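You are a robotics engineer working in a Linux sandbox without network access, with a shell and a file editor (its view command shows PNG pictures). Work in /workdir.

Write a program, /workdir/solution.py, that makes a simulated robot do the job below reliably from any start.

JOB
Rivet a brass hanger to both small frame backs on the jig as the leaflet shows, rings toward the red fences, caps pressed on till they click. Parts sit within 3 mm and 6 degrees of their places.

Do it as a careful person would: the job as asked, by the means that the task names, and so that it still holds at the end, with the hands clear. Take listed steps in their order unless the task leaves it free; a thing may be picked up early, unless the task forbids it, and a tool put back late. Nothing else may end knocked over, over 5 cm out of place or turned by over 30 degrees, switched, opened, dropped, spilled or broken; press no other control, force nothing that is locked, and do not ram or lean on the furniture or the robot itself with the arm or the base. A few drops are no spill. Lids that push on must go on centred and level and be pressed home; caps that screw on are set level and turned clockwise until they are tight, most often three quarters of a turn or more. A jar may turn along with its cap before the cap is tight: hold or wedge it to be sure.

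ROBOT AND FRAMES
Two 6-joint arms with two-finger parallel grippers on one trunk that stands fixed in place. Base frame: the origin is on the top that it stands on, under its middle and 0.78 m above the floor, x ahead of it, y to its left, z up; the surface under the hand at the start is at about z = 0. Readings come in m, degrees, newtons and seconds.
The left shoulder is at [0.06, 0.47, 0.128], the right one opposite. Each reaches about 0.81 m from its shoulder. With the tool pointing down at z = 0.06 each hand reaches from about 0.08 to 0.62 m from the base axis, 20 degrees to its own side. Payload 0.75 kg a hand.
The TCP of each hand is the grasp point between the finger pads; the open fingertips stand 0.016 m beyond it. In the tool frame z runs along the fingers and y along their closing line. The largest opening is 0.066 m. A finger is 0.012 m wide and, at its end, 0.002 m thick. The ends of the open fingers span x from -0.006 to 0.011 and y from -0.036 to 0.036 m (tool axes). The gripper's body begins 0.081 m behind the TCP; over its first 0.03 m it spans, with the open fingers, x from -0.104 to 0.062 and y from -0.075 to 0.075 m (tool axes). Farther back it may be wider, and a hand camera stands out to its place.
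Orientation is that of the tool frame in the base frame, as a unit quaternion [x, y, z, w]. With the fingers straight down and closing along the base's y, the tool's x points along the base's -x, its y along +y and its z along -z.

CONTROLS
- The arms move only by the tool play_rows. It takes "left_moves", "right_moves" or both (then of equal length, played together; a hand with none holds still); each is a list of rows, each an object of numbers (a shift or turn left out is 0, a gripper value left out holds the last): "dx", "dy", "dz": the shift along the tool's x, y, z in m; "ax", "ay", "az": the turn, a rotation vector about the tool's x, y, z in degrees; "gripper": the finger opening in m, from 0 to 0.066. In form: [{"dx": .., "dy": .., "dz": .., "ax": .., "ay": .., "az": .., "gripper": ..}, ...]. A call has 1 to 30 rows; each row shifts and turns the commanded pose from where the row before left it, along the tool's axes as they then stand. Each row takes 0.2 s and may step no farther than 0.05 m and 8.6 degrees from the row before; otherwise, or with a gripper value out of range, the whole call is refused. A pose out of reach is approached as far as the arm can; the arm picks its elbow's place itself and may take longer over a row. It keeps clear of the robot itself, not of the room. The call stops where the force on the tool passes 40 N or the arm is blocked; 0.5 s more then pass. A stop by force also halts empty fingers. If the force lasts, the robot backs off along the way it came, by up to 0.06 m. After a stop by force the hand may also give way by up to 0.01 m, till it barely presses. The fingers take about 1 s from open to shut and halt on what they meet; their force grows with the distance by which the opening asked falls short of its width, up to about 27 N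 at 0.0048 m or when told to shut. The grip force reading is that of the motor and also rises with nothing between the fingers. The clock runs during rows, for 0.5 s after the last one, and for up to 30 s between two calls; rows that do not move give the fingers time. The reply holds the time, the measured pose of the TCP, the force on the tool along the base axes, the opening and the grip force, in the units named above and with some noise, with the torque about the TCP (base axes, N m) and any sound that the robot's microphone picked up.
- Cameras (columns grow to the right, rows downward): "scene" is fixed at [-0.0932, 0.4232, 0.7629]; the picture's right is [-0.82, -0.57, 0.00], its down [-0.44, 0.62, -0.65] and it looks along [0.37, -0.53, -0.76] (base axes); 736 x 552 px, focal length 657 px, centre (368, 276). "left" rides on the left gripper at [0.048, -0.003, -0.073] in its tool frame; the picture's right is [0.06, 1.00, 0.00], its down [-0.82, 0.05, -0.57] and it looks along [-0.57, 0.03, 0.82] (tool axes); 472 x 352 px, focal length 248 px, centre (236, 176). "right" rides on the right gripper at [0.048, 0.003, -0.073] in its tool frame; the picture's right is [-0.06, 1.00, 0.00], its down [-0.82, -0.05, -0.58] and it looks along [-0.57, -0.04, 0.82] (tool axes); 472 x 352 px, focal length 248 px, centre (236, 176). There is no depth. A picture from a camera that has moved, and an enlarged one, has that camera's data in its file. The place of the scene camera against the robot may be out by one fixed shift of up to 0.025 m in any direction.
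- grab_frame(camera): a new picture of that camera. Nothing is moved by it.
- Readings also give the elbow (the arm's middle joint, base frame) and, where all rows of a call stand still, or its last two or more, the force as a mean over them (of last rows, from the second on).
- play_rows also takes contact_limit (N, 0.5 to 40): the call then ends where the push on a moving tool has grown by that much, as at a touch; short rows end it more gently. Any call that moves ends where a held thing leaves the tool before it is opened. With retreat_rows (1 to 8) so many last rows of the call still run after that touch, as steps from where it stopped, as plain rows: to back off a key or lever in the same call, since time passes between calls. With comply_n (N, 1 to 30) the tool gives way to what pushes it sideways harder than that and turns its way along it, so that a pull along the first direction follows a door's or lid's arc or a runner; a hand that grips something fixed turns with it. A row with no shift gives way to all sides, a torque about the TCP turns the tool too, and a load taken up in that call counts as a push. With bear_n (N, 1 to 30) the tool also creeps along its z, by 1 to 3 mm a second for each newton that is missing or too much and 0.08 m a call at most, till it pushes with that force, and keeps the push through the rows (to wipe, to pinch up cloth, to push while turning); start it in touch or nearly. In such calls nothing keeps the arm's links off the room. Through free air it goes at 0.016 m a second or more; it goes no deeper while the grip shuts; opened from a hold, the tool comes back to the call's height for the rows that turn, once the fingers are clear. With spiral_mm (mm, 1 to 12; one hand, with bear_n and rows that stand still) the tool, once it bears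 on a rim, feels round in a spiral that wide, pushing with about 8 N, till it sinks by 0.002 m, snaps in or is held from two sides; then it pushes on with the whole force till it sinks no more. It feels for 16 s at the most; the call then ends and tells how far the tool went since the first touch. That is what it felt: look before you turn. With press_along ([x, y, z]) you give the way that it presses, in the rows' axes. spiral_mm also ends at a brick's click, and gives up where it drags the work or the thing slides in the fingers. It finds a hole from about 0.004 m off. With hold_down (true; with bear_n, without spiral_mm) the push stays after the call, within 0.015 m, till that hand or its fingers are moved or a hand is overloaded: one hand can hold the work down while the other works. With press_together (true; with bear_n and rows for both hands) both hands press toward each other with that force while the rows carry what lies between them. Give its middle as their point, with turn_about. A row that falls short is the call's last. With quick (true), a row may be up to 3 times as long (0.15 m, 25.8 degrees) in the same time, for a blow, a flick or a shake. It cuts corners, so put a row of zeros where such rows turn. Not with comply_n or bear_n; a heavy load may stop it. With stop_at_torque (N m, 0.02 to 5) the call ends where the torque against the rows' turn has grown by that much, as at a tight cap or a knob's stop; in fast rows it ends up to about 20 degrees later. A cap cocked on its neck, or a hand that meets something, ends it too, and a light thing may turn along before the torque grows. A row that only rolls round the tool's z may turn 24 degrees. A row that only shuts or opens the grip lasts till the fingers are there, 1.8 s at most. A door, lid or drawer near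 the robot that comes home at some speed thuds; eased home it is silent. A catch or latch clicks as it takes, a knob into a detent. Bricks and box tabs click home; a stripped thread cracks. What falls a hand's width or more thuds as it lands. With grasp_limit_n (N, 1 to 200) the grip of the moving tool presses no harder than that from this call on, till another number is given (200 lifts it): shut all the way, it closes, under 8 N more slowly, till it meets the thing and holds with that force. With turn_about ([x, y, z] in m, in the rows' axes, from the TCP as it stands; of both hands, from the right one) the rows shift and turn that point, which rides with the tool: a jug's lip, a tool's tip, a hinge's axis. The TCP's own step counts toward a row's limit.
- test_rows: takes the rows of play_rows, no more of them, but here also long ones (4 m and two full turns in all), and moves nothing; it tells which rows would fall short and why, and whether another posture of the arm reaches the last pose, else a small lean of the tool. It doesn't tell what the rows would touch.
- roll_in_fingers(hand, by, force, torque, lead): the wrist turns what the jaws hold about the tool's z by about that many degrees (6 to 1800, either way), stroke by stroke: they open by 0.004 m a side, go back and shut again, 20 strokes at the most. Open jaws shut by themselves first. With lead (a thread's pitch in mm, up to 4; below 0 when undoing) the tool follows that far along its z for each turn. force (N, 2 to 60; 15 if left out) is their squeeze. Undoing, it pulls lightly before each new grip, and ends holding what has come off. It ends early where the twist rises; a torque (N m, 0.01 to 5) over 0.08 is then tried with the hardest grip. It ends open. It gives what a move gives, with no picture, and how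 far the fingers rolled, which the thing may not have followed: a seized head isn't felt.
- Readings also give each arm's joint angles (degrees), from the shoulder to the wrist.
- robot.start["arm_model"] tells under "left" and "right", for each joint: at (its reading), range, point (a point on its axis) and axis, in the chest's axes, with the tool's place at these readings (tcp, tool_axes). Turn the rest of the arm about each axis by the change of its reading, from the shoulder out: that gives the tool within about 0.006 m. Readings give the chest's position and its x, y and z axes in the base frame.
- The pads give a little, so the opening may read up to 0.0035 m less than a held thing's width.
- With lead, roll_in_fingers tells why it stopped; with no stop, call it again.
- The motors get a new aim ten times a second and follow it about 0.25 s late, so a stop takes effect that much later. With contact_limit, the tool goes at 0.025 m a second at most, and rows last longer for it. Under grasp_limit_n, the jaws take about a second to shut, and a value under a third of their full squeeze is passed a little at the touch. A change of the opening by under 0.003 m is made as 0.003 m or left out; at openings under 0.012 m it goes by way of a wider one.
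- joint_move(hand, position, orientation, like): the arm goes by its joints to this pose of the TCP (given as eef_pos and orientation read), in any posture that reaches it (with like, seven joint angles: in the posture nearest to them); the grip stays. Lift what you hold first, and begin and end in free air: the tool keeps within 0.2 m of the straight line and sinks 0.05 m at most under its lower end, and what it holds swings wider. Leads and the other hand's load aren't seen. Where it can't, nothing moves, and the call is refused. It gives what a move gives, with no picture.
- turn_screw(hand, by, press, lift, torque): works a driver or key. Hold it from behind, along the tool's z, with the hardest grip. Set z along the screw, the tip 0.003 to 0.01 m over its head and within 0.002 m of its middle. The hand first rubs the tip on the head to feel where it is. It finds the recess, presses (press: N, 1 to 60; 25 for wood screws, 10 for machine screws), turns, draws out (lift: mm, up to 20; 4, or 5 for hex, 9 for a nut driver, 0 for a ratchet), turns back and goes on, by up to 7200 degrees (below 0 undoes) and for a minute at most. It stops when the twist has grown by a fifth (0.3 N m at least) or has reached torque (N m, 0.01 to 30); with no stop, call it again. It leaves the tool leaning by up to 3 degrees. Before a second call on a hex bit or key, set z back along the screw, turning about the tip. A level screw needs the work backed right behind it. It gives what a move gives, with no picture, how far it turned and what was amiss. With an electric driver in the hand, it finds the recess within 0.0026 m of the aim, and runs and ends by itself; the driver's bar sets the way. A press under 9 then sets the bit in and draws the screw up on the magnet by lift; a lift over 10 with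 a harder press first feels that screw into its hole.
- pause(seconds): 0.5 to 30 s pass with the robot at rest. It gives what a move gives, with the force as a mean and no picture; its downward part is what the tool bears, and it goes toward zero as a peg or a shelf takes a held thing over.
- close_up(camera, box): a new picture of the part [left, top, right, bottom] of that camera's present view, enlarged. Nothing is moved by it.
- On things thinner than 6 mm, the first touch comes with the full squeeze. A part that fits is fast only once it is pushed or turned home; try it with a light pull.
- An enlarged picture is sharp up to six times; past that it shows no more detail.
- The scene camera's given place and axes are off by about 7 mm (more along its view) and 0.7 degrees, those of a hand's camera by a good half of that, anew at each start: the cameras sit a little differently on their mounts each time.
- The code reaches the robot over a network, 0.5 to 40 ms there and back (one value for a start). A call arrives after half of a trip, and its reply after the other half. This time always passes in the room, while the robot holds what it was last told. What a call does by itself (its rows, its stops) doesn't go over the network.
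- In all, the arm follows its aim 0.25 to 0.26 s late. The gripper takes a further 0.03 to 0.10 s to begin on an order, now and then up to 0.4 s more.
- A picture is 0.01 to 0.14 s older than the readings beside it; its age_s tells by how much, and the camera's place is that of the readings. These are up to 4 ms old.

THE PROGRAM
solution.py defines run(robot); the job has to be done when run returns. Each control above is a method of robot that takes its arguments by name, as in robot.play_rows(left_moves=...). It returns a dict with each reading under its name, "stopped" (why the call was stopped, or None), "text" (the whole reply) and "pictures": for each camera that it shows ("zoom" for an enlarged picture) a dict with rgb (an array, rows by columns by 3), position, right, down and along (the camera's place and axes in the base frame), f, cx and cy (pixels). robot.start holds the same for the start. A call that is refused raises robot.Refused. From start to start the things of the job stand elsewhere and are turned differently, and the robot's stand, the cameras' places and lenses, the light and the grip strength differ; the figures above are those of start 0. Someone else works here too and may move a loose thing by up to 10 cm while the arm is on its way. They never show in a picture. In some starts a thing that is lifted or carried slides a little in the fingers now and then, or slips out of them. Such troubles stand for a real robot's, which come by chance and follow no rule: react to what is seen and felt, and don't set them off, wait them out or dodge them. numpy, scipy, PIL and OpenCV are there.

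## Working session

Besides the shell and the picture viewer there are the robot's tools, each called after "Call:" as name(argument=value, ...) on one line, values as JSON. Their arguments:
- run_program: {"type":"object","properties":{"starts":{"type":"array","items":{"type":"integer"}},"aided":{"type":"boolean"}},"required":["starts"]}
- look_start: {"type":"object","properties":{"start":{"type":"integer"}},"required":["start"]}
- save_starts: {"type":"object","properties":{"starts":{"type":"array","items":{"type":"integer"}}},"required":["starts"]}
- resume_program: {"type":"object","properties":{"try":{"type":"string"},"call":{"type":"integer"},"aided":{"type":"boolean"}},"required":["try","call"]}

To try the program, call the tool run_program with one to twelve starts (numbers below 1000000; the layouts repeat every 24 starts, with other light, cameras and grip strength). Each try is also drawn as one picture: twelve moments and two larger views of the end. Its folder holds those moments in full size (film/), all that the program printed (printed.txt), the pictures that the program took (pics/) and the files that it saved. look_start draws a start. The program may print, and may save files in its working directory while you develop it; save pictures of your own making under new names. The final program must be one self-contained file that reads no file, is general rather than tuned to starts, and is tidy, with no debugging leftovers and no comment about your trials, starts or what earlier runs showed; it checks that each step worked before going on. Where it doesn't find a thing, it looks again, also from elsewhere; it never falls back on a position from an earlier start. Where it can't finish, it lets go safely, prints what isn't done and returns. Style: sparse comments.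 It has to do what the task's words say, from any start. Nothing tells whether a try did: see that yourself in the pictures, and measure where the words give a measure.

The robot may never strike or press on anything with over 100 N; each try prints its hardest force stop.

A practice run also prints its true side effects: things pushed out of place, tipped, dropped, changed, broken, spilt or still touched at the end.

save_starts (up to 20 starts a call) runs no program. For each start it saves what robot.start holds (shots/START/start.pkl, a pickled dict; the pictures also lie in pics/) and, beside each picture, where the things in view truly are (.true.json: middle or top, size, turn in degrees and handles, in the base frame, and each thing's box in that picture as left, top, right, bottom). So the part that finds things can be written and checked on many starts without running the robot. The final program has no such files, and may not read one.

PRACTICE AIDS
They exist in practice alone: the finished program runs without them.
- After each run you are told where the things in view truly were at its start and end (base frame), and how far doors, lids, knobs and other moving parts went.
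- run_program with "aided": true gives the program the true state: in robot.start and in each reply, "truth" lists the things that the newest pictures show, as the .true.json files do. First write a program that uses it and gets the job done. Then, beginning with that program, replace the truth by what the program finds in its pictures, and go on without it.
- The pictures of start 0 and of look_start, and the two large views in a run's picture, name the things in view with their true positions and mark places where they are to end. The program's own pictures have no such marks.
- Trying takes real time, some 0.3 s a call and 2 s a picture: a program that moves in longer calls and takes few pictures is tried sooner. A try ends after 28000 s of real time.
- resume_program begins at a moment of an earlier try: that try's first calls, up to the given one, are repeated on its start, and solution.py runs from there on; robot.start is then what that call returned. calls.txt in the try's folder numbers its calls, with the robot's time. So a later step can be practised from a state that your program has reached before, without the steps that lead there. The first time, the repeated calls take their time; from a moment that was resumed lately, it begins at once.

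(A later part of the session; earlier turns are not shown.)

```bash
cd /workdir; cat dev/arm.py dev/vis.py
```

```text
class Trouble(Exception):
    """A step did not work out."""


def gap(A, B):
    return np.concatenate([B[:3, 3] - A[:3, 3], rotvec(B[:3, :3] @ A[:3, :3].T)])


def between(A, B, step, swing):
    e = gap(A, B)
    n = int(max(1, np.ceil(np.linalg.norm(e[:3]) / step), np.ceil(np.linalg.norm(e[3:]) / swing)))
    return [pose(rot(t * e[3:]) @ A[:3, :3], A[:3, 3] + t * e[:3]) for t in np.arange(1, n + 1) / n]


def shifted(T, d):
    return pose(T[:3, :3], T[:3, 3] + d)


def tip_at(R, P, point=TIP):
    return pose(R, P - R @ point)


def facing(yaw, lean=0.0, roll=0.0):
    """Tool axes: down, leaning by so many degrees toward the heading yaw, rolled about the fingers."""
    return turn(Z, yaw) @ turn(Y, 180 - lean) @ turn(Z, roll)


class Kinematics:
    def __init__(self, start, side):
        model = start["arm_model"][side]
        self.used = [i for i, (lo, hi) in enumerate(model["range"]) if hi > lo]
        chest = pose(np.eye(3), start["chest position"])
        self.at = np.radians(model["at"])[self.used]
        self.limits = np.radians(model["range"])[self.used]
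        self.axes = unit(np.array(model["axis"])[self.used])
        self.points = apply(chest, np.array(model["point"])[self.used])
        u, _, vt = np.linalg.svd(np.array(model["tool_axes"]).T)
        self.tool = chest @ pose(u @ vt, model["tcp"])
        self.skew = np.array([np.cross(np.eye(3), a) for a in self.axes])

    def chain(self, q):
        R, p, axes, points = np.eye(3), np.zeros(3), [], []
        for a, c, K, d in zip(self.axes, self.points, self.skew, q - self.at):
            axes.append(R @ a)
            points.append(R @ c + p)
            R = R @ (np.eye(3) + np.sin(d) * K + (1 - np.cos(d)) * K @ K)
            p = points[-1] - R @ c
        return np.array(axes), np.array(points), pose(R, p) @ self.tool

    def forward(self, q):
        return self.chain(q)[2]

    def jacobian(self, q):
        axes, points, T = self.chain(q)
        return np.vstack([np.cross(axes, T[:3, 3] - points).T, axes.T]), T

    def inverse(self, T, q):
        for _ in range(40):
            J, now = self.jacobian(q)
            e = gap(now, T)
            if np.abs(e).max() < 1e-6:
                return q
            step = np.linalg.solve(J.T @ J + 1e-6 * np.eye(6), J.T @ e)
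            q = q + step * min(1, 0.4 / np.abs(step).max())
        return None

    def allows(self, q, margin=0.05):
        return bool(np.all((q > self.limits[:, 0] + margin) & (q < self.limits[:, 1] - margin)))


class Arm:
    """One arm, in the frame of the jig. Its joints stick, so commands lead by a learnt dead band."""

    def __init__(self, robot, side):
        self.robot, self.side = robot, side
        self.sign = 1 if side == "left" else -1
        self.kin = Kinematics(robot.start, side)
        self.base = self.stand = np.eye(4)
        self.pair, self.held, self.clicks = [self], None, 0
        self.offsets, self.errors, self.sightings = np.zeros(6), np.zeros(18), []
        self.read(robot.start)
        self.aim = self.kin.forward(self.q)
        self.lens = View(robot.start["pictures"][side])
        self.mount = self.given_mount = inv(self.aim) @ self.lens.T
        self.band = np.radians([0.1, 0.5, 0.25, 0.1, 0.1, 0.1])
        self.doubt = np.array([np.diag(np.radians([0.3, b]) ** 2) for b in (0.05, 0.2, 0.1, 0.05, 0.05, 0.05)])

    def read(self, reply):
        get = lambda name: reply[f"{self.side}_{name}"]
        q = np.radians(get("joint angles"))[self.kin.used]
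        J, T = self.kin.jacobian(q)
        e = gap(T, pose(Rotation.from_quat(get("orientation")).as_matrix(), get("eef_pos")))
        weight = vec(15, 15, 15, 1, 1, 1)
        A = np.vstack([J * weight[:, None], np.eye(6)])
        self.q = q + np.linalg.lstsq(A, np.r_[e * weight, np.zeros(6)], rcond=None)[0]
        self.force = np.array(reply.get(f"{self.side}_mean force", get("force")))
        self.width = get("gripper_width")
        self.clicks += any(sound in str(reply.get("heard")) for sound in ("snap", "click"))

    def call(self, control, **options):
        try:
            return getattr(self.robot, control)(**options)
        except self.robot.Refused as refusal:
            raise Trouble(f"the robot refused: {refusal}") from refusal

    def play(self, rows, **options):
        """Both arms take in the reply, for an idle arm creeps too."""
        reply = self.call("play_rows", **{f"{self.side}_moves": rows}, **options)
        for arm in self.pair:
            arm.read(reply)
        return reply

    def tool(self, q=None):
        return self.base @ self.kin.forward((self.q if q is None else q) + self.offsets)

    def solve(self, T, near=None):
        q = self.kin.inverse(inv(self.base) @ T, (self.q if near is None else near) + self.offsets)
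        return q - self.offsets if q is not None and self.kin.allows(q - self.offsets) else None

    def posture(self, T):
        """The joint angles for a pose, with the elbow up and the wrist bent away from its dead centre."""
        local = inv(self.base) @ T
        wrist = apply(local, (0, 0, -0.2)) - self.kin.points[0]
        heading = -self.sign * np.arctan2(wrist[1], wrist[0])
        for roll in (0, 1.5, -1.5):
            q = self.kin.inverse(local, vec(heading, 0.1, 1.4, roll, 1.4, 0))
            if q is not None:
                q = (q + np.pi) % (2 * np.pi) - np.pi
                if q[4] < 0:
                    q[3:] = q[3] - np.copysign(np.pi, q[3]), -q[4], q[5] - np.copysign(np.pi, q[5])
                if self.kin.allows(q - self.offsets, 0.09) and q[4] > 0.25:
                    return q - self.offsets
        return None

    def rise(self, q, by):
        path = [q]
        for P in between(self.tool(q), shifted(self.tool(q), by * Z), 0.02, 1) if by > 0 else []:
            q = self.solve(P, q)
            if q is None or q[4] < 0.15:
                break
            path.append(q)
        return path

    def rows(self, poses):
        steps = [inv(A) @ B for A, B in zip([self.aim] + poses, poses)]
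        values = [np.r_[D[:3, 3], np.degrees(rotvec(D[:3, :3]))].round(8).tolist() for D in steps]
        return [dict(zip(("dx", "dy", "dz", "ax", "ay", "az"), row)) for row in values]

    def can(self, path, onward):
        """Whether the robot itself would let the arm run through these joint positions, with leeway at the onward ones."""
        leeway = [shifted(self.kin.forward(q), 0.006 * (d - Z / 2)) for q in onward for d in (X, Y, -X, -Y)]
        poses = [self.kin.forward(q) for q in path[::-1][::1 + len(path) // (30 - len(leeway))][::-1]] + leeway
        text = self.call("test_rows", **{f"{self.side}_moves": self.rows(poses)})["text"]
        keep("can", text)
        return "every row is in reach" in text

    def send(self, aims, grip=None):
        """Play joint aims; gives why the arm stopped short, if it did."""
        poses = [self.aim]
        for q in aims:
            poses += between(poses[-1], self.kin.forward(q), 0.048, 0.145)
        for i in range(1, len(poses), 30):
            rows = self.rows(poses[i:i + 30])
            if grip is not None:
                rows[0]["gripper"] = float(grip)
            reply = self.play(rows)
            self.aim = poses[i:i + 30][-1]
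            stop = reply["stopped"] or "out of reach" * ("out of reach" in reply["text"])
            if stop:
                self.aim = self.kin.forward(self.q)
                self.doubt[:, 0, 0] += np.radians(1) ** 2
                return stop
        return None

    def follow(self, path, grip=None, free=True):
        """Run through joint positions; free says that nothing is touched, so the miss is all friction."""
        start = last = self.q
        before = ([start] + path)[-2]
        if np.abs(path[-1] - before).max() > 0.03:
            path = path[:-1] + [before + t * (path[-1] - before) for t in (0.6, 0.9, 1)]
        aims, way = [], np.zeros(6)
        for q in path:
            moving = np.abs(q - last) > 1e-4
            way = np.where(moving, np.sign(q - last), way)
            last = np.where(moving, q, last)
            aims.append(q + way * self.band)
        stop = self.send(aims + [aims[-1]] * 3, grip)
        if stop:
            raise Trouble(f"the {self.side} arm was stopped: {stop}")
        if free and self.force[2] > 15:
            self.doubt[:, 0, 0] += np.radians(1) ** 2
            raise Trouble(f"the {self.side} hand has come down on something")
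        if free:
            self.learn(start, path[-1], way)

    def learn(self, start, goal, way):
        """Share the miss between the dead band and an error in the pose taken to be commanded."""
        miss, drift = goal - self.q, np.zeros(6)
        keep("learn", (self.side, start, goal, self.q, way, self.band.copy()))
        if np.abs(miss).max() > 0.015:
            log("resync", self.side, np.degrees(miss))
            self.doubt[:, 0, 0] += miss ** 2
        self.doubt[:, 0, 0] += (0.01 * np.linalg.norm(goal - start)) ** 2 + np.radians(0.05) ** 2
        self.doubt[:, 1, 1] += np.radians(0.005) ** 2
        for j in np.flatnonzero(way):
            h = vec(1, way[j])
            gain = self.doubt[j] @ h / (h @ self.doubt[j] @ h + np.radians(0.08) ** 2)
            drift[j] = gain[0] * miss[j]
            self.band[j] = np.clip(self.band[j] + gain[1] * miss[j], 0, 0.03)
            self.doubt[j] -= np.outer(gain, h @ self.doubt[j])
        self.aim = self.kin.forward(self.kin.inverse(self.aim, goal) - drift)

    def line(self, T, step=0.03, start=None):
        q = self.q if start is None else start
        path = []
        for P in between(self.tool(q), T, step, 4 * step + 0.01):
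            q = self.solve(P, q)
            if q is None:
                raise Trouble(f"the {self.side} arm cannot reach")
            path.append(q)
        return path

    def move(self, T, step=0.03, grip=None, free=True):
        self.follow(self.line(T, step), grip, free)

    def poise(self, T, point, above, within, sway=2):
        """Hover with a point of the tool right over where T has it; gives the joints as a function of that height.

        Small steps and reversals stick, so each try is a hop along a slope on which every joint keeps moving.
        """
        goal, P = self.line(T)[-1], apply(T, point)
        joints = lambda axis, h: self.solve(tip_at(turn(axis, sway * h / 0.008) @ T[:3, :3], P + h * Z, point), goal)
        ends = [(joints(axis, 0.008), joints(axis, -0.008)) for axis in unit(box_points(-np.ones(3), np.ones(3), 1.1))]
        curves = [((a - b) / 0.016, (a + b - 2 * goal) / 2 / 0.008 ** 2) for a, b in ends if a is not None and b is not None]
        if not curves:
            raise Trouble(f"the {self.side} arm cannot reach")
        slope, bend = max(curves, key=lambda c: np.min(np.abs(c[0] / self.band.clip(0.002))[:5]))
        at = lambda height: goal + height * slope + height ** 2 * bend
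        for k in range(12):
            self.follow([at(above + 0.007)] * 2 + [at(above)])
            miss = apply(self.tool(), point) - P - above * Z
            if np.linalg.norm(miss * (1, 1, 0.5)) < within * (1 + k / 10):
                break
        log("poise", k, miss * 1e3, "elbow", round(np.degrees(goal[2])))
        return at

    def press(self, point, force):
        """Bear straight down with a point of the tool: each soft joint is led by its share of the load."""
        J, T = self.kin.jacobian(self.q)
        down = -force * inv(self.base)[:3, 2]
        lead = J.T @ np.r_[down, np.cross(T[:3, :3] @ point, down)] / JOINT_STIFFNESS
        return self.send([self.q + lead] * 4)

    def grip(self, width, limit=200):
        self.play([{"gripper": float(width)}, {}, {}], grasp_limit_n=limit)
        return self.width

    def view(self, picture):
        view = View(picture)
        view.T = self.tool() @ self.mount
        view.fingers = np.split(apply(inv(self.mount), finger_points(self.width)), 2)
        return view

    def look(self):
        return self.view(self.call("grab_frame", camera=self.side)["pictures"][self.side])

    def zoom(self, P, radius):
        """An enlarged picture round a point."""
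        C = apply(inv(self.tool() @ self.mount), P)
        size = self.lens.size
        half = np.clip(radius * self.lens.f / C[2], size[1] / 12, size[1] / 2) * size / size[1]
        middle = np.clip(self.lens.pixel(C), half, size - half)
        return self.enlarge(np.r_[middle - half, middle + half])

    def enlarge(self, box):
        box = np.round(box).astype(int).tolist()
        return self.view(self.call("close_up", camera=self.side, box=box)["pictures"]["zoom"])

    def calibrate(self, camera, information, q=None):
        """Add a sighting of the camera's true pose, at joints q or else in the tool's frame, and refit the arm."""
        floor = np.diag(vec(2e-4, 2e-4, 2e-4, 1e-3, 1e-3, 1e-3) ** 2)
        weight = np.linalg.cholesky(np.linalg.inv(np.linalg.inv(information) + floor)).T
        self.sightings.append((q, camera, weight))
        spread = np.r_[0.01, 0.01, 0.01, 0.05, 0.05, 0.05, [0.004] * 3, [0.007] * 3, 0.02, 0.02, 0.003, 0.01, 0.01, 0.03]

        def misfit(x):
            self.offsets, self.mount, self.base = x[:6], self.given_mount @ nudge(x[6:12]), self.stand @ nudge(x[12:])
            out = [x / spread]
            for joints, seen, w in self.sightings:
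                D = inv(seen) @ (self.mount if joints is None else self.tool(joints) @ self.mount)
                out.append(w @ np.r_[D[:3, 3], rotvec(D[:3, :3])])
            return np.concatenate(out)

        self.errors = least_squares(misfit, self.errors, loss="soft_l1", f_scale=2, x_scale=spread).x
        log("sight", self.side, "miss", round(np.linalg.norm(misfit(self.errors)[-6:]), 1))
        misfit(self.errors)


def outline(view, M):
    """Pixels, picture normals and depths of edge points (rows of point and tangent)."""
    T = inv(view.T)
    C = apply(T, M[:, :3])
    uv = view.pixel(C)
    t = unit(view.pixel(C + 1e-4 * M[:, 3:6] @ T[:3, :3].T) - uv + 1e-12)
    return uv, t[:, ::-1] * (1, -1), C[:, 2]


def find_edges(view, M, reach):
    """The clearest colour step across each edge point, within reach pixels."""
    uv, n, depth = outline(view, M)
    s = np.arange(-reach - 1, reach + 1.01, 0.5)
    across = uv[:, None] + s[:, None] * n[:, None]
    along = n[:, None, ::-1] * (1, -1)
    profile = sum(sample(view.rgb, across + k * along) for k in (-1.2, 0, 1.2)) / 3
    change = profile[:, 2:] - profile[:, :-2]
    step = np.where(M[:, 6:].any(1)[:, None], (change * M[:, None, 6:]).sum(2), np.linalg.norm(change, axis=2))
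    s = s[1:-1]
    i = np.argmax((step * np.exp(-0.5 * (s / reach) ** 2))[:, 1:-1], 1) + 1
    a, b, c = (step[np.arange(len(i)), i + k] for k in (-1, 0, 1))
    offset = s[i] + 0.5 * np.clip(0.5 * (a - c) / np.minimum(a - 2 * b + c, -1e-6), -1, 1)
    seen = view.inside(uv, reach + 1) & (depth > 0.03) & (sample(view.clear(reach), uv) > 0.5)
    return uv + offset[:, None] * n, n, seen, seen & (b > 5) & (b >= np.maximum(a, c))


def fit_edges(views, model, spread, reaches):
    """Fit parameters so that model(x, view) lies on the edges seen; gives them, their information and the support."""
    x, spread = np.zeros(len(spread)), np.asarray(spread, float)
    for reach in reaches:
        found = [find_edges(v, model(x, v), reach) for v in views]
        scale = max(0.4, reach / 5)

        def misfit(y):
            return np.concatenate([((v.project(model(y, v)[ok, :3]) - uv[ok]) * n[ok]).sum(1)
                                   for v, (uv, n, _, ok) in zip(views, found)])

        for _ in range(3):
            r = misfit(x)
            J = np.column_stack([(misfit(x + 1e-3 * d) - r) / 1e-3 for d in np.diag(spread)])
            w = 1 / (1 + (r / scale) ** 2) / (2 * scale) ** 2
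            H = J.T * w @ J + np.eye(len(x))
            x = x - spread * np.linalg.solve(H, J.T @ (w * r) + x / spread)
    good = np.sum(np.abs(misfit(x)) < 1)
    return x, H / np.outer(spread, spread), good / max(1, sum(f[2].sum() for f in found)), good


def carried(T, M):
    return np.hstack([apply(T, M[:, :3]), M[:, 3:6] @ T[:3, :3].T, M[:, 6:]])


def redness(view):
    smooth = cv2.GaussianBlur(view.rgb, (0, 0), 1) + 10
    return np.clip(np.log(smooth[..., 0] / smooth[..., 1]), -0.15, 0.75)


def patch(x0, x1, y0, y1, z, step):
    x, y = np.meshgrid(*(np.linspace(a, b, 2 + int((b - a) / step)) for a, b in ((x0, x1), (y0, y1))))
    return np.column_stack([x.ravel(), y.ravel(), np.full(x.size, z)])


def jig_edges(eye):
    edges = []
    for y in (-ANVIL_Y, ANVIL_Y):
        left, right = y + ANVIL_HALF, y - ANVIL_HALF
        end = ANVIL_Z if eye[0] < 0.091 else 0.058
        edges += [segment((-0.06, right, ANVIL_Z), (0.08, right, ANVIL_Z), colour=STEEL),
                  segment((0.08, left, ANVIL_Z), (-0.06, left, ANVIL_Z), colour=STEEL),
                  segment((-0.06, left, ANVIL_Z), (-0.06, right, ANVIL_Z), 0.003, STEEL),
                  segment((0.091, right, end), (0.091, left, end), 0.003, STEEL),
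                  segment((0.103, right, 0.058), (0.103, left, 0.058), 0.003, RED),
                  circle(vec(POCKET_X, y, ANVIL_Z), POCKET_R, colour=-STEEL)]
    return np.vstack(edges)


def jig_colours():
    parts = [(patch(-0.05, 0.08, -0.012, 0.012, 0.018, 0.02), 0.35), (patch(-0.1, -0.09, -0.11, 0.11, 0.018, 0.03), 0.35),
             (patch(-0.13, -0.12, -0.12, 0.12, BOARD_Z, 0.03), -0.15)]
    for y in (-ANVIL_Y, ANVIL_Y):
        parts += [(patch(0.094, 0.1, y - 0.023, y + 0.023, 0.058, 0.006), 0.75),
                  (patch(-0.055, 0.08, y - 0.022, y + 0.022, ANVIL_Z, 0.02), -0.05)]
    red = np.concatenate([np.full(len(P), value) for P, value in parts])
    return np.vstack([P for P, _ in parts]), red


def best_pose(view, poses):
    """Of these poses of the jig in the camera's frame, the one whose colours agree best with the picture."""
    P, red = jig_colours()
    image, clear, scores = redness(view), view.clear(2), []
    for block in np.array_split(poses, 1 + len(poses) // 3000):
        uv = view.pixel(P @ block[:, :3, :3].transpose(0, 2, 1) + block[:, None, :3, 3])
        seen = view.inside(uv) * sample(clear, uv)
        scores.append((seen * (0.06 - np.minimum((sample(image, uv) - red) ** 2, 0.15))).sum(1))
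    return poses[np.argmax(np.concatenate(scores))]


def find_jig(view):
    grid = np.stack(np.meshgrid(np.arange(0.15, 0.55, 0.008), np.arange(-0.3, 0.3, 0.008)), -1).reshape(-1, 2)
    poses = np.concatenate([np.tile(pose(turn(Z, a), (0, 0, 0)), (len(grid), 1, 1)) for a in range(-30, 31, 5)])
    poses[:, :2, 3] = np.tile(grid, (len(poses) // len(grid), 1))
    return view.T @ best_pose(view, inv(view.T) @ poses)


def locate_camera(view, edges, spread, reaches, least):
    """The camera's pose by known edges and its information, or None if fewer than the least number fit."""
    model = lambda x, v: carried(view.T @ inv(nudge(x)) @ inv(view.T), edges)
    x, information, support, count = fit_edges([view], model, np.repeat(spread, 3), reaches)
    log("sight", round(support, 2), count, "move", gap(view.T, view.T @ nudge(x))[:3] * 1e3)
    return (view.T @ nudge(x), information) if support > 0.6 and count >= least else None


def sight_jig(arm, view, rough, in_sight=None):
    """Locate the hand's camera against the jig and add that to the arm's calibration."""
    if rough:
        tilts = np.radians(np.stack(np.meshgrid(*[np.arange(-10, 10.1, 1)] * 2, np.arange(-8, 8.1, 2)), -1).reshape(-1, 3))
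        poses = np.tile(np.eye(4), (len(tilts), 1, 1))
        poses[:, :3, :3] = rot(tilts)
        view.T = inv(best_pose(view, poses @ inv(view.T)))
    edges = jig_edges(view.T[:3, 3])
    if in_sight:
        edges = edges[in_sight(view.T[:3, 3], edges[:, :3] + 0.0005 * Z)]
    sighting = locate_camera(view, edges, (0.02, 0.1), (12, 10, 8, 6, 4, 3, 2, 2), 80)
    if sighting:
        arm.calibrate(*sighting, arm.q)
    return bool(sighting)


def sight_fingers(arm, views):
    """Locate the camera against the open fingers, which alone stay sharp in the mean of several views."""
    view, edges = copy.copy(arm.lens), []
    view.rgb, view.T = np.mean([v.rgb for v in views], 0), arm.mount
    for s in (-1, 1):
        near, far = vec(0.00932, s * 0.03141, 0.016), vec(-0.00153, s * 0.03295, 0.016)
        for start, way, length in ((near, vec(0.2235, s * 0.362, -1), 0.045), (far, vec(-0.168, 0, -1), 0.05), (far, X, 0.008)):
            edges.append(segment(start + 0.002 * way, start + length * way, 0.0015))
    sighting = locate_camera(view, np.vstack(edges), (0.002, 0.005), (8, 6, 4, 3, 2, 2), 80)
    if sighting:
        arm.calibrate(*sighting)
```

```bash
cd /workdir; cat dev/shapes.py dev/plan.py dev/setup.py
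```

```text
class Turned:
    """A part with a round outline. Its rims are radius and height in mm, and whether the rim is sharp."""

    def __init__(self, name, rims, waist, lying, topples):
        self.name, self.lying, self.topples = name, lying, topples
        self.profile, self.sharp = np.array(rims)[:, :2] / 1000, [rim[2] for rim in rims]
        self.middle, self.radius, self.grain = vec(0, 0, self.profile[[0, -1], 1].mean()), 0.011, 1.7e-4
        self.waist = self.profile[waist:waist + 2]
        self.rims = [circle(vec(0, 0, z), r, 2 * int(4 + 3000 * r)) for r, z in self.profile]
        self.points = np.vstack(self.rims)[:, :3]

    def edges(self, T, eye):
        """The sharp rims in sight and the silhouette."""
        rows = [np.column_stack([rim, np.full(len(rim), sharp)]) for rim, sharp in zip(self.rims, self.sharp)]
        eye = apply(inv(T), eye)
        rho, toward = np.hypot(*eye[:2]), np.arctan2(eye[1], eye[0])
        for (r0, z0), (r1, z1) in zip(self.profile, self.profile[1:]):
            ratio = (r0 + (eye[2] - z0) * (r1 - r0) / (z1 - z0)) / rho if z1 - z0 > 0.0012 else 1
            for a in (toward + np.arccos(ratio), toward - np.arccos(ratio)) if abs(ratio) < 0.999 else ():
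                out = vec(np.cos(a), np.sin(a), 0)
                side = segment(r0 * out + z0 * Z, r1 * out + z1 * Z, 0.001 * np.linalg.norm(eye) / rho)
                rows.append(np.column_stack([side, np.ones(len(side))]))
        M = np.vstack(rows)
        steps = np.outer((1, -1), np.geomspace(3e-4, 0.016, 12))[..., None, None]
        ray = M[:, :3] + steps * unit(eye - M[:, :3])
        within = np.interp(ray[..., 2], *self.profile.T[::-1], -1, -1) - np.hypot(ray[..., 0], ray[..., 1])
        before, behind = within.max(1) > 3e-5
        return carried(T, M[~before & (~behind | (M[:, 9] > 0)), :9])

    def rests(self, step=10):
        """The poses in which it can lie at the origin."""
        tilts = [(self.lying, a) for a in range(0, 360, step)] + [(0, 0)] + [(180, 0)] * (self.lying == 90)
        return [self.resting(turn(Z, a) @ turn(Y, tilt)) for tilt, a in tilts]

    def resting(self, R):
        return pose(R, -R @ self.middle * (1, 1, 0) - (self.points @ R[2]).min() * Z)


class Ring:
    """A round edge, such as the rim of a pocket."""

    middle, radius, grain = np.zeros(3), 0.011, 1.7e-4

    def __init__(self, name, radius):
        self.name, self.rim = name, circle(np.zeros(3), radius, int(12 + 6000 * radius))

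    def edges(self, T, eye):
        return carried(T, self.rim)


class Back:
    """A frame back: the origin is the middle of its underside, x points to the end with the hole."""

    name, middle, radius, grain = "frame back", vec(0, 0, 0.003), 0.1, 5e-4
    half, hole = vec(0.09, 0.05, 0.0015), vec(POCKET_X, 0, 0.003)
    points = box_points(-half, half, 0.012) + 0.0015 * Z

    def edges(self, T, eye, sharp=False):
        """The outline; sharp leaves out the sides whose face shows, where the edge is seen double."""
        eye, corners = apply(inv(T), eye), [self.half * c for c in ((-1, -1, 0), (1, -1, 0), (1, 1, 0), (-1, 1, 0))]
        rows = []
        for a, b in zip(corners, corners[1:] + corners):
            top = 0.003 * Z * (np.cross(b - a, eye - a)[2] > 0)
            if top.any() or not sharp:
                rows.append(segment(a + top, b + top, 0.004, WOOD))
        return carried(T, np.vstack(rows))


class Hanger:
    """A hanger: the origin is under the middle of its hole, x points to the ring."""

    name, middle, radius, grain = "hanger", vec(0.017, 0, 0.002), 0.026, 2e-4
    points = box_points(vec(-0.009, -0.014, 0), vec(0.043, 0.014, 0.006), 0.007)

    def __init__(self):
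        end = circle(0.0015 * Z, 0.009, 48)
        self.tab = np.vstack([circle(0.0015 * Z, 0.00363, 24), end[end[:, 0] < 0]]
                             + [segment((0, y, 0.0015), (0.017, y, 0.0015), 0.0012) for y in (-0.009, 0.009)])
        ring = vec((23.4, -13.1, 3), (31.3, -13.1, 3), (40.1, -7.2, 3), (42, 0, 3)) / 1000
        ring = np.vstack([ring, ring[-2::-1] * (1, -1, 1)])
        self.rods = [(vec(0.021, -0.008, 0.003), vec(0.021, 0.008, 0.003), 0.003)]
        self.rods += [(a, b, 0.00115) for a, b in zip(ring, ring[1:])]

    def edges(self, T, eye):
        eye, rows = apply(inv(T), eye), [self.tab]
        for a, b, radius in self.rods:
            out = radius * unit(np.cross(b - a, eye - a))
            rows += [segment(a + side, b + side, 0.0022) for side in (out, -out)]
        return carried(T, np.vstack(rows))

    def rests(self, step=10):
        return [tip_at(turn(Z, a), np.zeros(3), self.middle * (1, 1, 0)) for a in range(0, 360, step // 2)]


RIVET = Turned("rivet", [(6.1, 0, 1), (7, 0.7, 0), (7, 1.7, 1), (3, 1.7, 1), (3, 12.8, 0), (1.9, 14.5, 1)], 3, 110, 40)
CAP = Turned("cap", [(3.35, 0, 1), (7.1, 0, 1), (7.1, 7.6, 0), (5.95, 9.4, 1), (3, 10, 0)], 1, 90, 35)
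STUB = Turned("rivet's tip", [(3, -7.5, 0), (3, -1.7, 0), (1.9, 0, 1)], 0, 90, 0)
POCKET, HOLE, CROWN = Ring("pocket", POCKET_R), Ring("hole", 0.0038), Ring("rivet's end", 0.0019)
BACK, HANGER = Back(), Hanger()


def shrunk(view, k):
    small = copy.copy(view)
    small.size = np.round(view.size * min(1, k))
    k = small.size[0] / view.size[0]
    small.f, small.c = view.f * k, (view.c + 0.5) * k - 0.5
    small.rgb = cv2.resize(view.rgb, tuple(small.size.astype(int)), interpolation=cv2.INTER_AREA)
    return small


def edge_field(view):
    """Sharp edges as vectors of their doubled angle; soft shading and shadows drop out."""
    image = cv2.GaussianBlur(view.rgb, (0, 0), 0.7)
    gx, gy = (cv2.Sobel(image, cv2.CV_32F, *d) / 8 for d in ((1, 0), (0, 1)))
    power = (gx * gx + gy * gy).sum(2) + 1e-6
    ridge = np.maximum(np.sqrt(power) - cv2.GaussianBlur(np.sqrt(power), (0, 0), 2.5), 0) ** 2
    weight = ridge / (ridge + 1 + 2 * np.percentile(power, 25)) * view.clear(1) / power
    return np.dstack([(gx * gx - gy * gy).sum(2), (2 * gx * gy).sum(2)]) * weight[..., None]


def field_of(view, grain, blur):
    """The view with its edge field in place of colours, at no finer than grain pixels a radian."""
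    field = shrunk(view, grain / view.f)
    field.rgb = cv2.GaussianBlur(edge_field(field), (0, 0), blur)
    return field


def weights(normals):
    """Edge directions as doubled angles: plain, and times either part of themselves, which shows a one-sided match."""
    d = np.column_stack([normals[:, 0] ** 2 - normals[:, 1] ** 2, 2 * normals.prod(1)]).astype(np.float32)
    return np.stack([d, d * d[:, :1], d * d[:, 1:]])


def agreement(field, shape, T, wary):
    uv, n, _ = outline(field, shape.edges(T, field.T[:3, 3]))
    seen = field.inside(uv) * sample(field.clear(1), uv)
    total, *lopsided = (sample(field.rgb, uv) * weights(n)).sum(2) @ seen / max(seen.sum(), 0.4 * len(seen))
    return total - wary * np.hypot(*lopsided)


def match(view, shape, guesses, span, wary):
    """Each guessed pose shifted level, by up to span, to where it follows the edges best; best first."""
    coarse = 2.6 * shape.grain
    grain = np.median([apply(inv(view.T), T[:3, 3])[2] for T in guesses]) / coarse
    field = field_of(view, 2 * grain, 0.5)
    field.rgb = cv2.GaussianBlur(field.rgb, (0, 0), 0.6 * field.f / grain)
    field = shrunk(field, grain / field.f)
    n, found = int(span / coarse * min(1, field.f / grain)) + 1, []
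    padded = np.pad(field.rgb, ((2 * n + 1,) * 2,) * 2 + ((0, 0),))
    windows = np.lib.stride_tricks.sliding_window_view(padded, (2 * n + 1,) * 2, (0, 1))
    for T in guesses:
        uv, normal, _ = outline(field, shape.edges(T, view.T[:3, 3]))
        u, v = np.clip(np.round(uv).astype(int) + n + 1, 0, np.array(windows.shape[1::-1]) - 1).T
        total, *lopsided = np.tensordot(weights(normal), windows[v, u], 2) / len(u)
        score = total - wary * np.hypot(*lopsided)
        C = apply(T, shape.middle)
        shift = np.array(np.unravel_index(score.argmax(), score.shape))[::-1] - n
        found.append((score.max(), shifted(T, field.on_level(field.project(C) + shift, C[2]) - C)))
    return sorted(found, key=lambda f: -f[0])


def refine(view, shape, T, spread, reaches):
    """Fit a part's pose to a picture; spread is how far it may shift and turn about its middle."""
    C = apply(T, shape.middle)
    change = lambda x: pose(np.eye(3), C) @ nudge(x) @ pose(np.eye(3), -C)
    for stage in (reaches[:-2], reaches[-2:]):
        edges = shape.edges(T, view.T[:3, 3])
        T = change(fit_edges([view], lambda x, v: carried(change(x), edges), spread, stage)[0]) @ T
    return T


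def recognise(view, shape, guesses, span, spread, wary=0):
    """How well the best pose near the guesses fits (0 to 1), and that pose; wary discounts mere straight lines."""
    rough = match(view, shape, guesses, span, wary)
    view = shrunk(view, apply(inv(view.T), rough[0][1][:3, 3])[2] / shape.grain / view.f)
    field = field_of(view, view.f, 0.7)
    fits = [refine(view, shape, T, spread, (4, 3, 2, 2)) for _, T in rough[:8]]
    return max(((agreement(field, shape, T, wary), T) for T in fits), key=lambda f: f[0])


def finger_points(width):
    back = np.r_[0:0.06:0.003, 0.06:0.09:0.008]
    half, thick = np.minimum(0.005 + 0.36 * back, 0.027), np.minimum(0.002 + 0.43 * back, 0.026)
    return np.vstack([np.column_stack([TIP[0] + a * half, side * (width / 2 + b * thick), TIP[2] - back])
                      for side in (-1, 1) for a in (-1, -0.5, 0, 0.5, 1) for b in (0, 1)])


HAND_POINTS = np.vstack([box_points(*map(np.array, corners), 0.015) for corners in (
    ((-0.023, -0.075, -0.106), (0.023, 0.075, -0.08)), ((-0.036, -0.03, -0.19), (0.036, 0.03, -0.1)),
    ((0.04, -0.01, -0.092), (0.062, 0.01, -0.066)), ((-0.105, -0.022, -0.158), (-0.05, 0.022, -0.11)))])


def block(lo, hi):
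    lo, hi = np.array(lo), np.array(hi)
    return pose(np.eye(3), (lo + hi) / 2), (hi - lo) / 2


def slab(T):
    return T @ spot(0, 0, -0.001), BACK.half + 0.0025 * Z


def distance(P, solid):
    d = np.abs(apply(inv(solid[0]), P)) - solid[1]
    return np.linalg.norm(np.maximum(d, 0), axis=-1) + np.minimum(d.max(-1), 0)


class Room:
    """What the arms have to keep clear of."""

    def __init__(self, arms):
        self.arms, self.loose, self.trail, self.misses, self.clicks = arms, {}, None, [], {}
        for arm in arms:
            arm.pair = arms
        self.fixed = [
            block((-0.5, -0.8, -0.05), (0.062, 0.8, 0)), block((0, -0.8, -0.05), (0.16, 0.209, 0)),  # paving
            block((0, -0.8, -0.05), (0.5, 0.15, 0)),
            block((-0.14, -0.34, -0.05), (0.14, 0.34, BOARD_Z)), block((-0.115, -0.13, 0), (0.115, 0.13, 0.019)),  # board, jig
            (pose(turn(Y, 25), (0.245, -0.1, 0.12)), vec(0.03, 0.215, 0.155)),  # leaflet
            (pose(turn(Z, -75), (-0.075, 0.4, 0.039)), vec(0.031, 0.016, 0.039)),  # stamp
            (pose(turn(Z, 26), (0.2, -0.46, 0.038)), vec(0.09, 0.095, 0.038)),  # caddy
            block((-0.1, -0.9, 0), (0.18, -0.6, 0.16)), block((-0.125, 0.49, 0), (0.35, 0.7, 0.035))]  # boards, ink pad, rubble
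        for s in (-1, 1):
            y, h = s * ANVIL_Y, ANVIL_HALF
            self.fixed += [block((-0.06, y - h, 0), (0.091, y + h, ANVIL_Z)), block((0.091, y - h, 0), (0.103, y + h, 0.058)),
                           block((-0.055, s * STAND_Y - 0.025, 0), (0.055, s * STAND_Y + 0.025, ANVIL_Z)),
                           block((-0.027, s * POST_Y - 0.005, 0), (0.017, s * POST_Y + 0.005, POST_Z))]
        self.stacks = [block((0.03, y - 0.015, 0), (0.085, y + 0.015, 0.063)) for y in (-ANVIL_Y, ANVIL_Y)]
        for s in (-1, 1):
            self.loose["back", s] = slab(spot(0, s * STAND_Y, ANVIL_Z))
            self.loose["hanger", s] = block((-0.027, s * POST_Y - 0.015, 0.02), (0.026, s * POST_Y + 0.015, 0.03))

    def solids(self):
        return self.fixed + list(self.loose.values())

    def missed(self, P):
        """The closing lines along which the fingers have tried in vain at a place."""
        return [line for Q, line in self.misses if np.linalg.norm(P - Q) < 0.005]

    def level(self, P):
        """The height of whatever lies at these places."""
        z = np.full(np.shape(P)[:-1], FLOORS[0])
        for T, half in self.solids():
            over = np.all(np.abs(apply(inv(T), P * vec(1, 1, 0) + T[2, 3] * Z)[..., :2]) < half[:2], -1)
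            z = np.where(over, np.maximum(z, T[2, 3] + half[2]), z)
        return z

    def in_sight(self, eye, P):
        seen = np.ones(len(P), bool)
        for T, half in self.solids():
            a, b = apply(inv(T), P), apply(inv(T), eye)
            t = (np.stack([-half, half])[:, None] - a) / (b - a + 1e-12)
            seen &= np.maximum(t.min(0).max(1), 0) > np.minimum(t.max(0).min(1), 1)
        return seen

    def limbs(self, arm, q):
        joints = apply(arm.base, arm.kin.chain(q + arm.offsets)[1])
        t = np.linspace(0, 1, 10)[:, None]
        return np.vstack([a + t * (b - a) for a, b in ((joints[1], joints[2]), (joints[2], joints[4]))])

    def body_room(self, T):
        body = apply(T, HAND_POINTS)
        return min([body[:, 2].min()] + [distance(body, s).min() for s in self.solids()])

    def hand_room(self, T, width, load=None, floor=True):
        """The hand's distance from things; without floor, from none that lie below the fingertips."""
        P = apply(T, finger_points(width) if load is None else np.vstack([finger_points(width), load]))
        low = -1 if floor else P[:, 2].min() + 0.001
        return min([self.body_room(T)] + [P[:, 2].min()] * floor
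                   + [distance(P, s).min() for s in self.solids() + self.stacks * floor if s[0][2, 3] + s[1][2] > low])

    def body_points(self, arm, q):
        """Points that stand for a whole arm, and their radii."""
        limbs = self.limbs(arm, q)
        hand = apply(arm.tool(q), np.vstack([HAND_POINTS[::3], finger_points(arm.width)[::17]]))
        return np.vstack([limbs, hand]), np.r_[np.full(len(limbs), 0.04), np.full(len(hand), 0.005)]

    def arm_room(self, arm, q):
        P, radii = self.body_points(arm, q)
        limbs, hand = P[radii > 0.01], P[radii < 0.01]
        trunk = np.linalg.norm(P[:, :2] - arm.base[:2, 3], axis=1) - radii - np.where(P[:, 2] < 0.08, 0.06, 0.03)
        foot = np.linalg.norm(hand[:, :2] - limbs[0, :2], axis=1) - np.interp(hand[:, 2], (0.1, 0.17, 0.22), (0.105, 0.08, 0))
        own = np.linalg.norm(hand[:, None] - limbs[:10], axis=2) - 0.035
        return min([gaps.min() for gaps in (trunk, foot, own)] + [distance(limbs, s).min() - 0.04 for s in self.fixed])

    def other(self, arm):
        return self.arms[self.arms[0] is arm]

    def room(self, arm, q):
        (A, a), (B, b) = self.body_points(arm, q), self.body_points(self.other(arm), self.other(arm).q)
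        apart = np.linalg.norm(A[:, None] - B, axis=2) - a[:, None] - b
        load = apply(arm.held[1], arm.held[0].points[::2]) if arm.held else None
        return min(self.hand_room(arm.tool(q), arm.width, load), self.arm_room(arm, q), apart.min())

    def route(self, arm, T, *onward):
        """Straight up, across by the joints, straight down; as low as leaves room, and open to the poses onward."""
        goal = arm.posture(T)
        if goal is None:
            return None
        now, ways = arm.tool(), []
        onward = [arm.solve(P, goal) for P in onward]
        if any(q is None for q in onward):
            return None
        for height in (0, 0.07, 0.1, 0.13, 0.16, 0.2, 0.24):
            up, down = (arm.rise(q, height - P[2, 3]) for q, P in ((arm.q, now), (goal, T)))
            n = 2 + int(np.abs(down[-1] - up[-1]).max() / 0.07)
            across = [up[-1] + t * (down[-1] - up[-1]) for t in (1 - np.cos(np.linspace(0, np.pi, n + 1))) / 2]
            room = min(self.room(arm, q) for q in across)
            path = up[1:] + across[1:] + down[-2::-1]
            if room > 0.018 and arm.can(path, onward):
                return path
            if 0.004 < room <= 0.018:
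                ways.append((room, path))
        return next((path for _, path in sorted(ways, key=lambda w: -w[0]) if arm.can(path, onward)), None)

    def reach(self, arm, T, *onward, grip=None):
        """Go to a pose if there is a way."""
        for _ in range(3):
            path = self.route(arm, T, *onward)
            if path is None:
                break
            arm.follow(path, grip)
            if np.linalg.norm(gap(arm.tool(), T)[:3]) < 0.012:
                return True
        return False

    def travel(self, arm, T, grip=None):
        if not self.reach(arm, T, grip=grip):
            raise Trouble(f"no clear way for the {arm.side} hand")

    def visit(self, arm, T):
        """Go to a pose to look from, if there is ample room."""
        q = arm.posture(T)
        if q is None or min(self.hand_room(T, OPEN), self.arm_room(arm, q)) < 0.022:
            return False
        self.park(self.other(arm))
        return self.reach(arm, T, grip=OPEN)

    def park(self, arm):
        T = arm.base @ pose(facing(0), (0.26, arm.sign * 0.41, 0.22))
        if np.linalg.norm(gap(arm.tool(), T)[:3]) > 0.025:
            self.travel(arm, T)


def aimed(arm, R, target, reach):
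    """The tool pose with axes R whose camera has the target in its free upper part, reach away."""
    sight = arm.mount[:3, :3] @ unit(vec(0, -0.38, 1))
    return pose(R, target - R @ (arm.mount[:3, 3] + reach * sight))


def locate(room):
    left, right = room.arms
    for arm, x, y in ((right, 0.27, -0.1), (left, 0.27, 0.08), (right, 0.35, -0.15), (right, 0.2, -0.1)):
        for each in room.arms:
            each.base = each.stand = np.eye(4)
            T = pose(facing(0), (x, y, 0.25) if each is arm else (0.26, each.sign * 0.41, 0.25))
            each.move(T, grip=0.066)
        arm.base = arm.stand = inv(find_jig(arm.look()))
        if sight_jig(arm, arm.look(), True):
            return arm
    raise Trouble("the jig is not to be seen")


def calibrate(room, arm):
    s, views = arm.sign, []
    for yaw, lean, roll, y, reach in ((-90, 12, -90, 0.02, 0.27), (-90, 5, -20, 0.02, 0.24), (-60, 0, -110, 0.03, 0.2),
                                      (0, 0, 0, 0.064, 0.17), (-10, 35, 0, 0.02, 0.22), (-25, 70, -90, 0.03, 0.26),
                                      (-140, 25, -140, 0.02, 0.22), (-90, 35, 0, 0.0, 0.22)):
        R = facing(s * yaw, lean, s * roll)
        for T in (aimed(arm, R, vec(0.02, s * (y + more), ANVIL_Z), reach) for more in (0, 0.03, 0.06)):
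            if room.visit(arm, T):
                views.append(arm.look())
                sight_jig(arm, views[-1], len(arm.sightings) < 3)
                break
        else:
            log("skip", yaw, lean, roll)
    if len(arm.sightings) < 4:
        raise Trouble(f"the {arm.side} camera does not find the jig")
    before = arm.mount
    sight_fingers(arm, views)
    log("fingers", (apply(before @ inv(arm.mount), TIP) - TIP) * 1e3)
    log(arm.side, "offsets", np.degrees(arm.errors[:6]), "mount", arm.errors[6:9] * 1e3, np.degrees(arm.errors[9:12]),
        "base", inv(arm.base)[:3, 3] * 1e3, np.degrees(rotvec(arm.base[:3, :3])), "band", np.degrees(arm.band))


def prepare(room):
    first = locate(room)
    second = room.other(first)
    second.base = first.base
    calibrate(room, first)
    room.park(first)
    second.base = second.stand = first.base
    calibrate(room, second)
    room.park(second)
```

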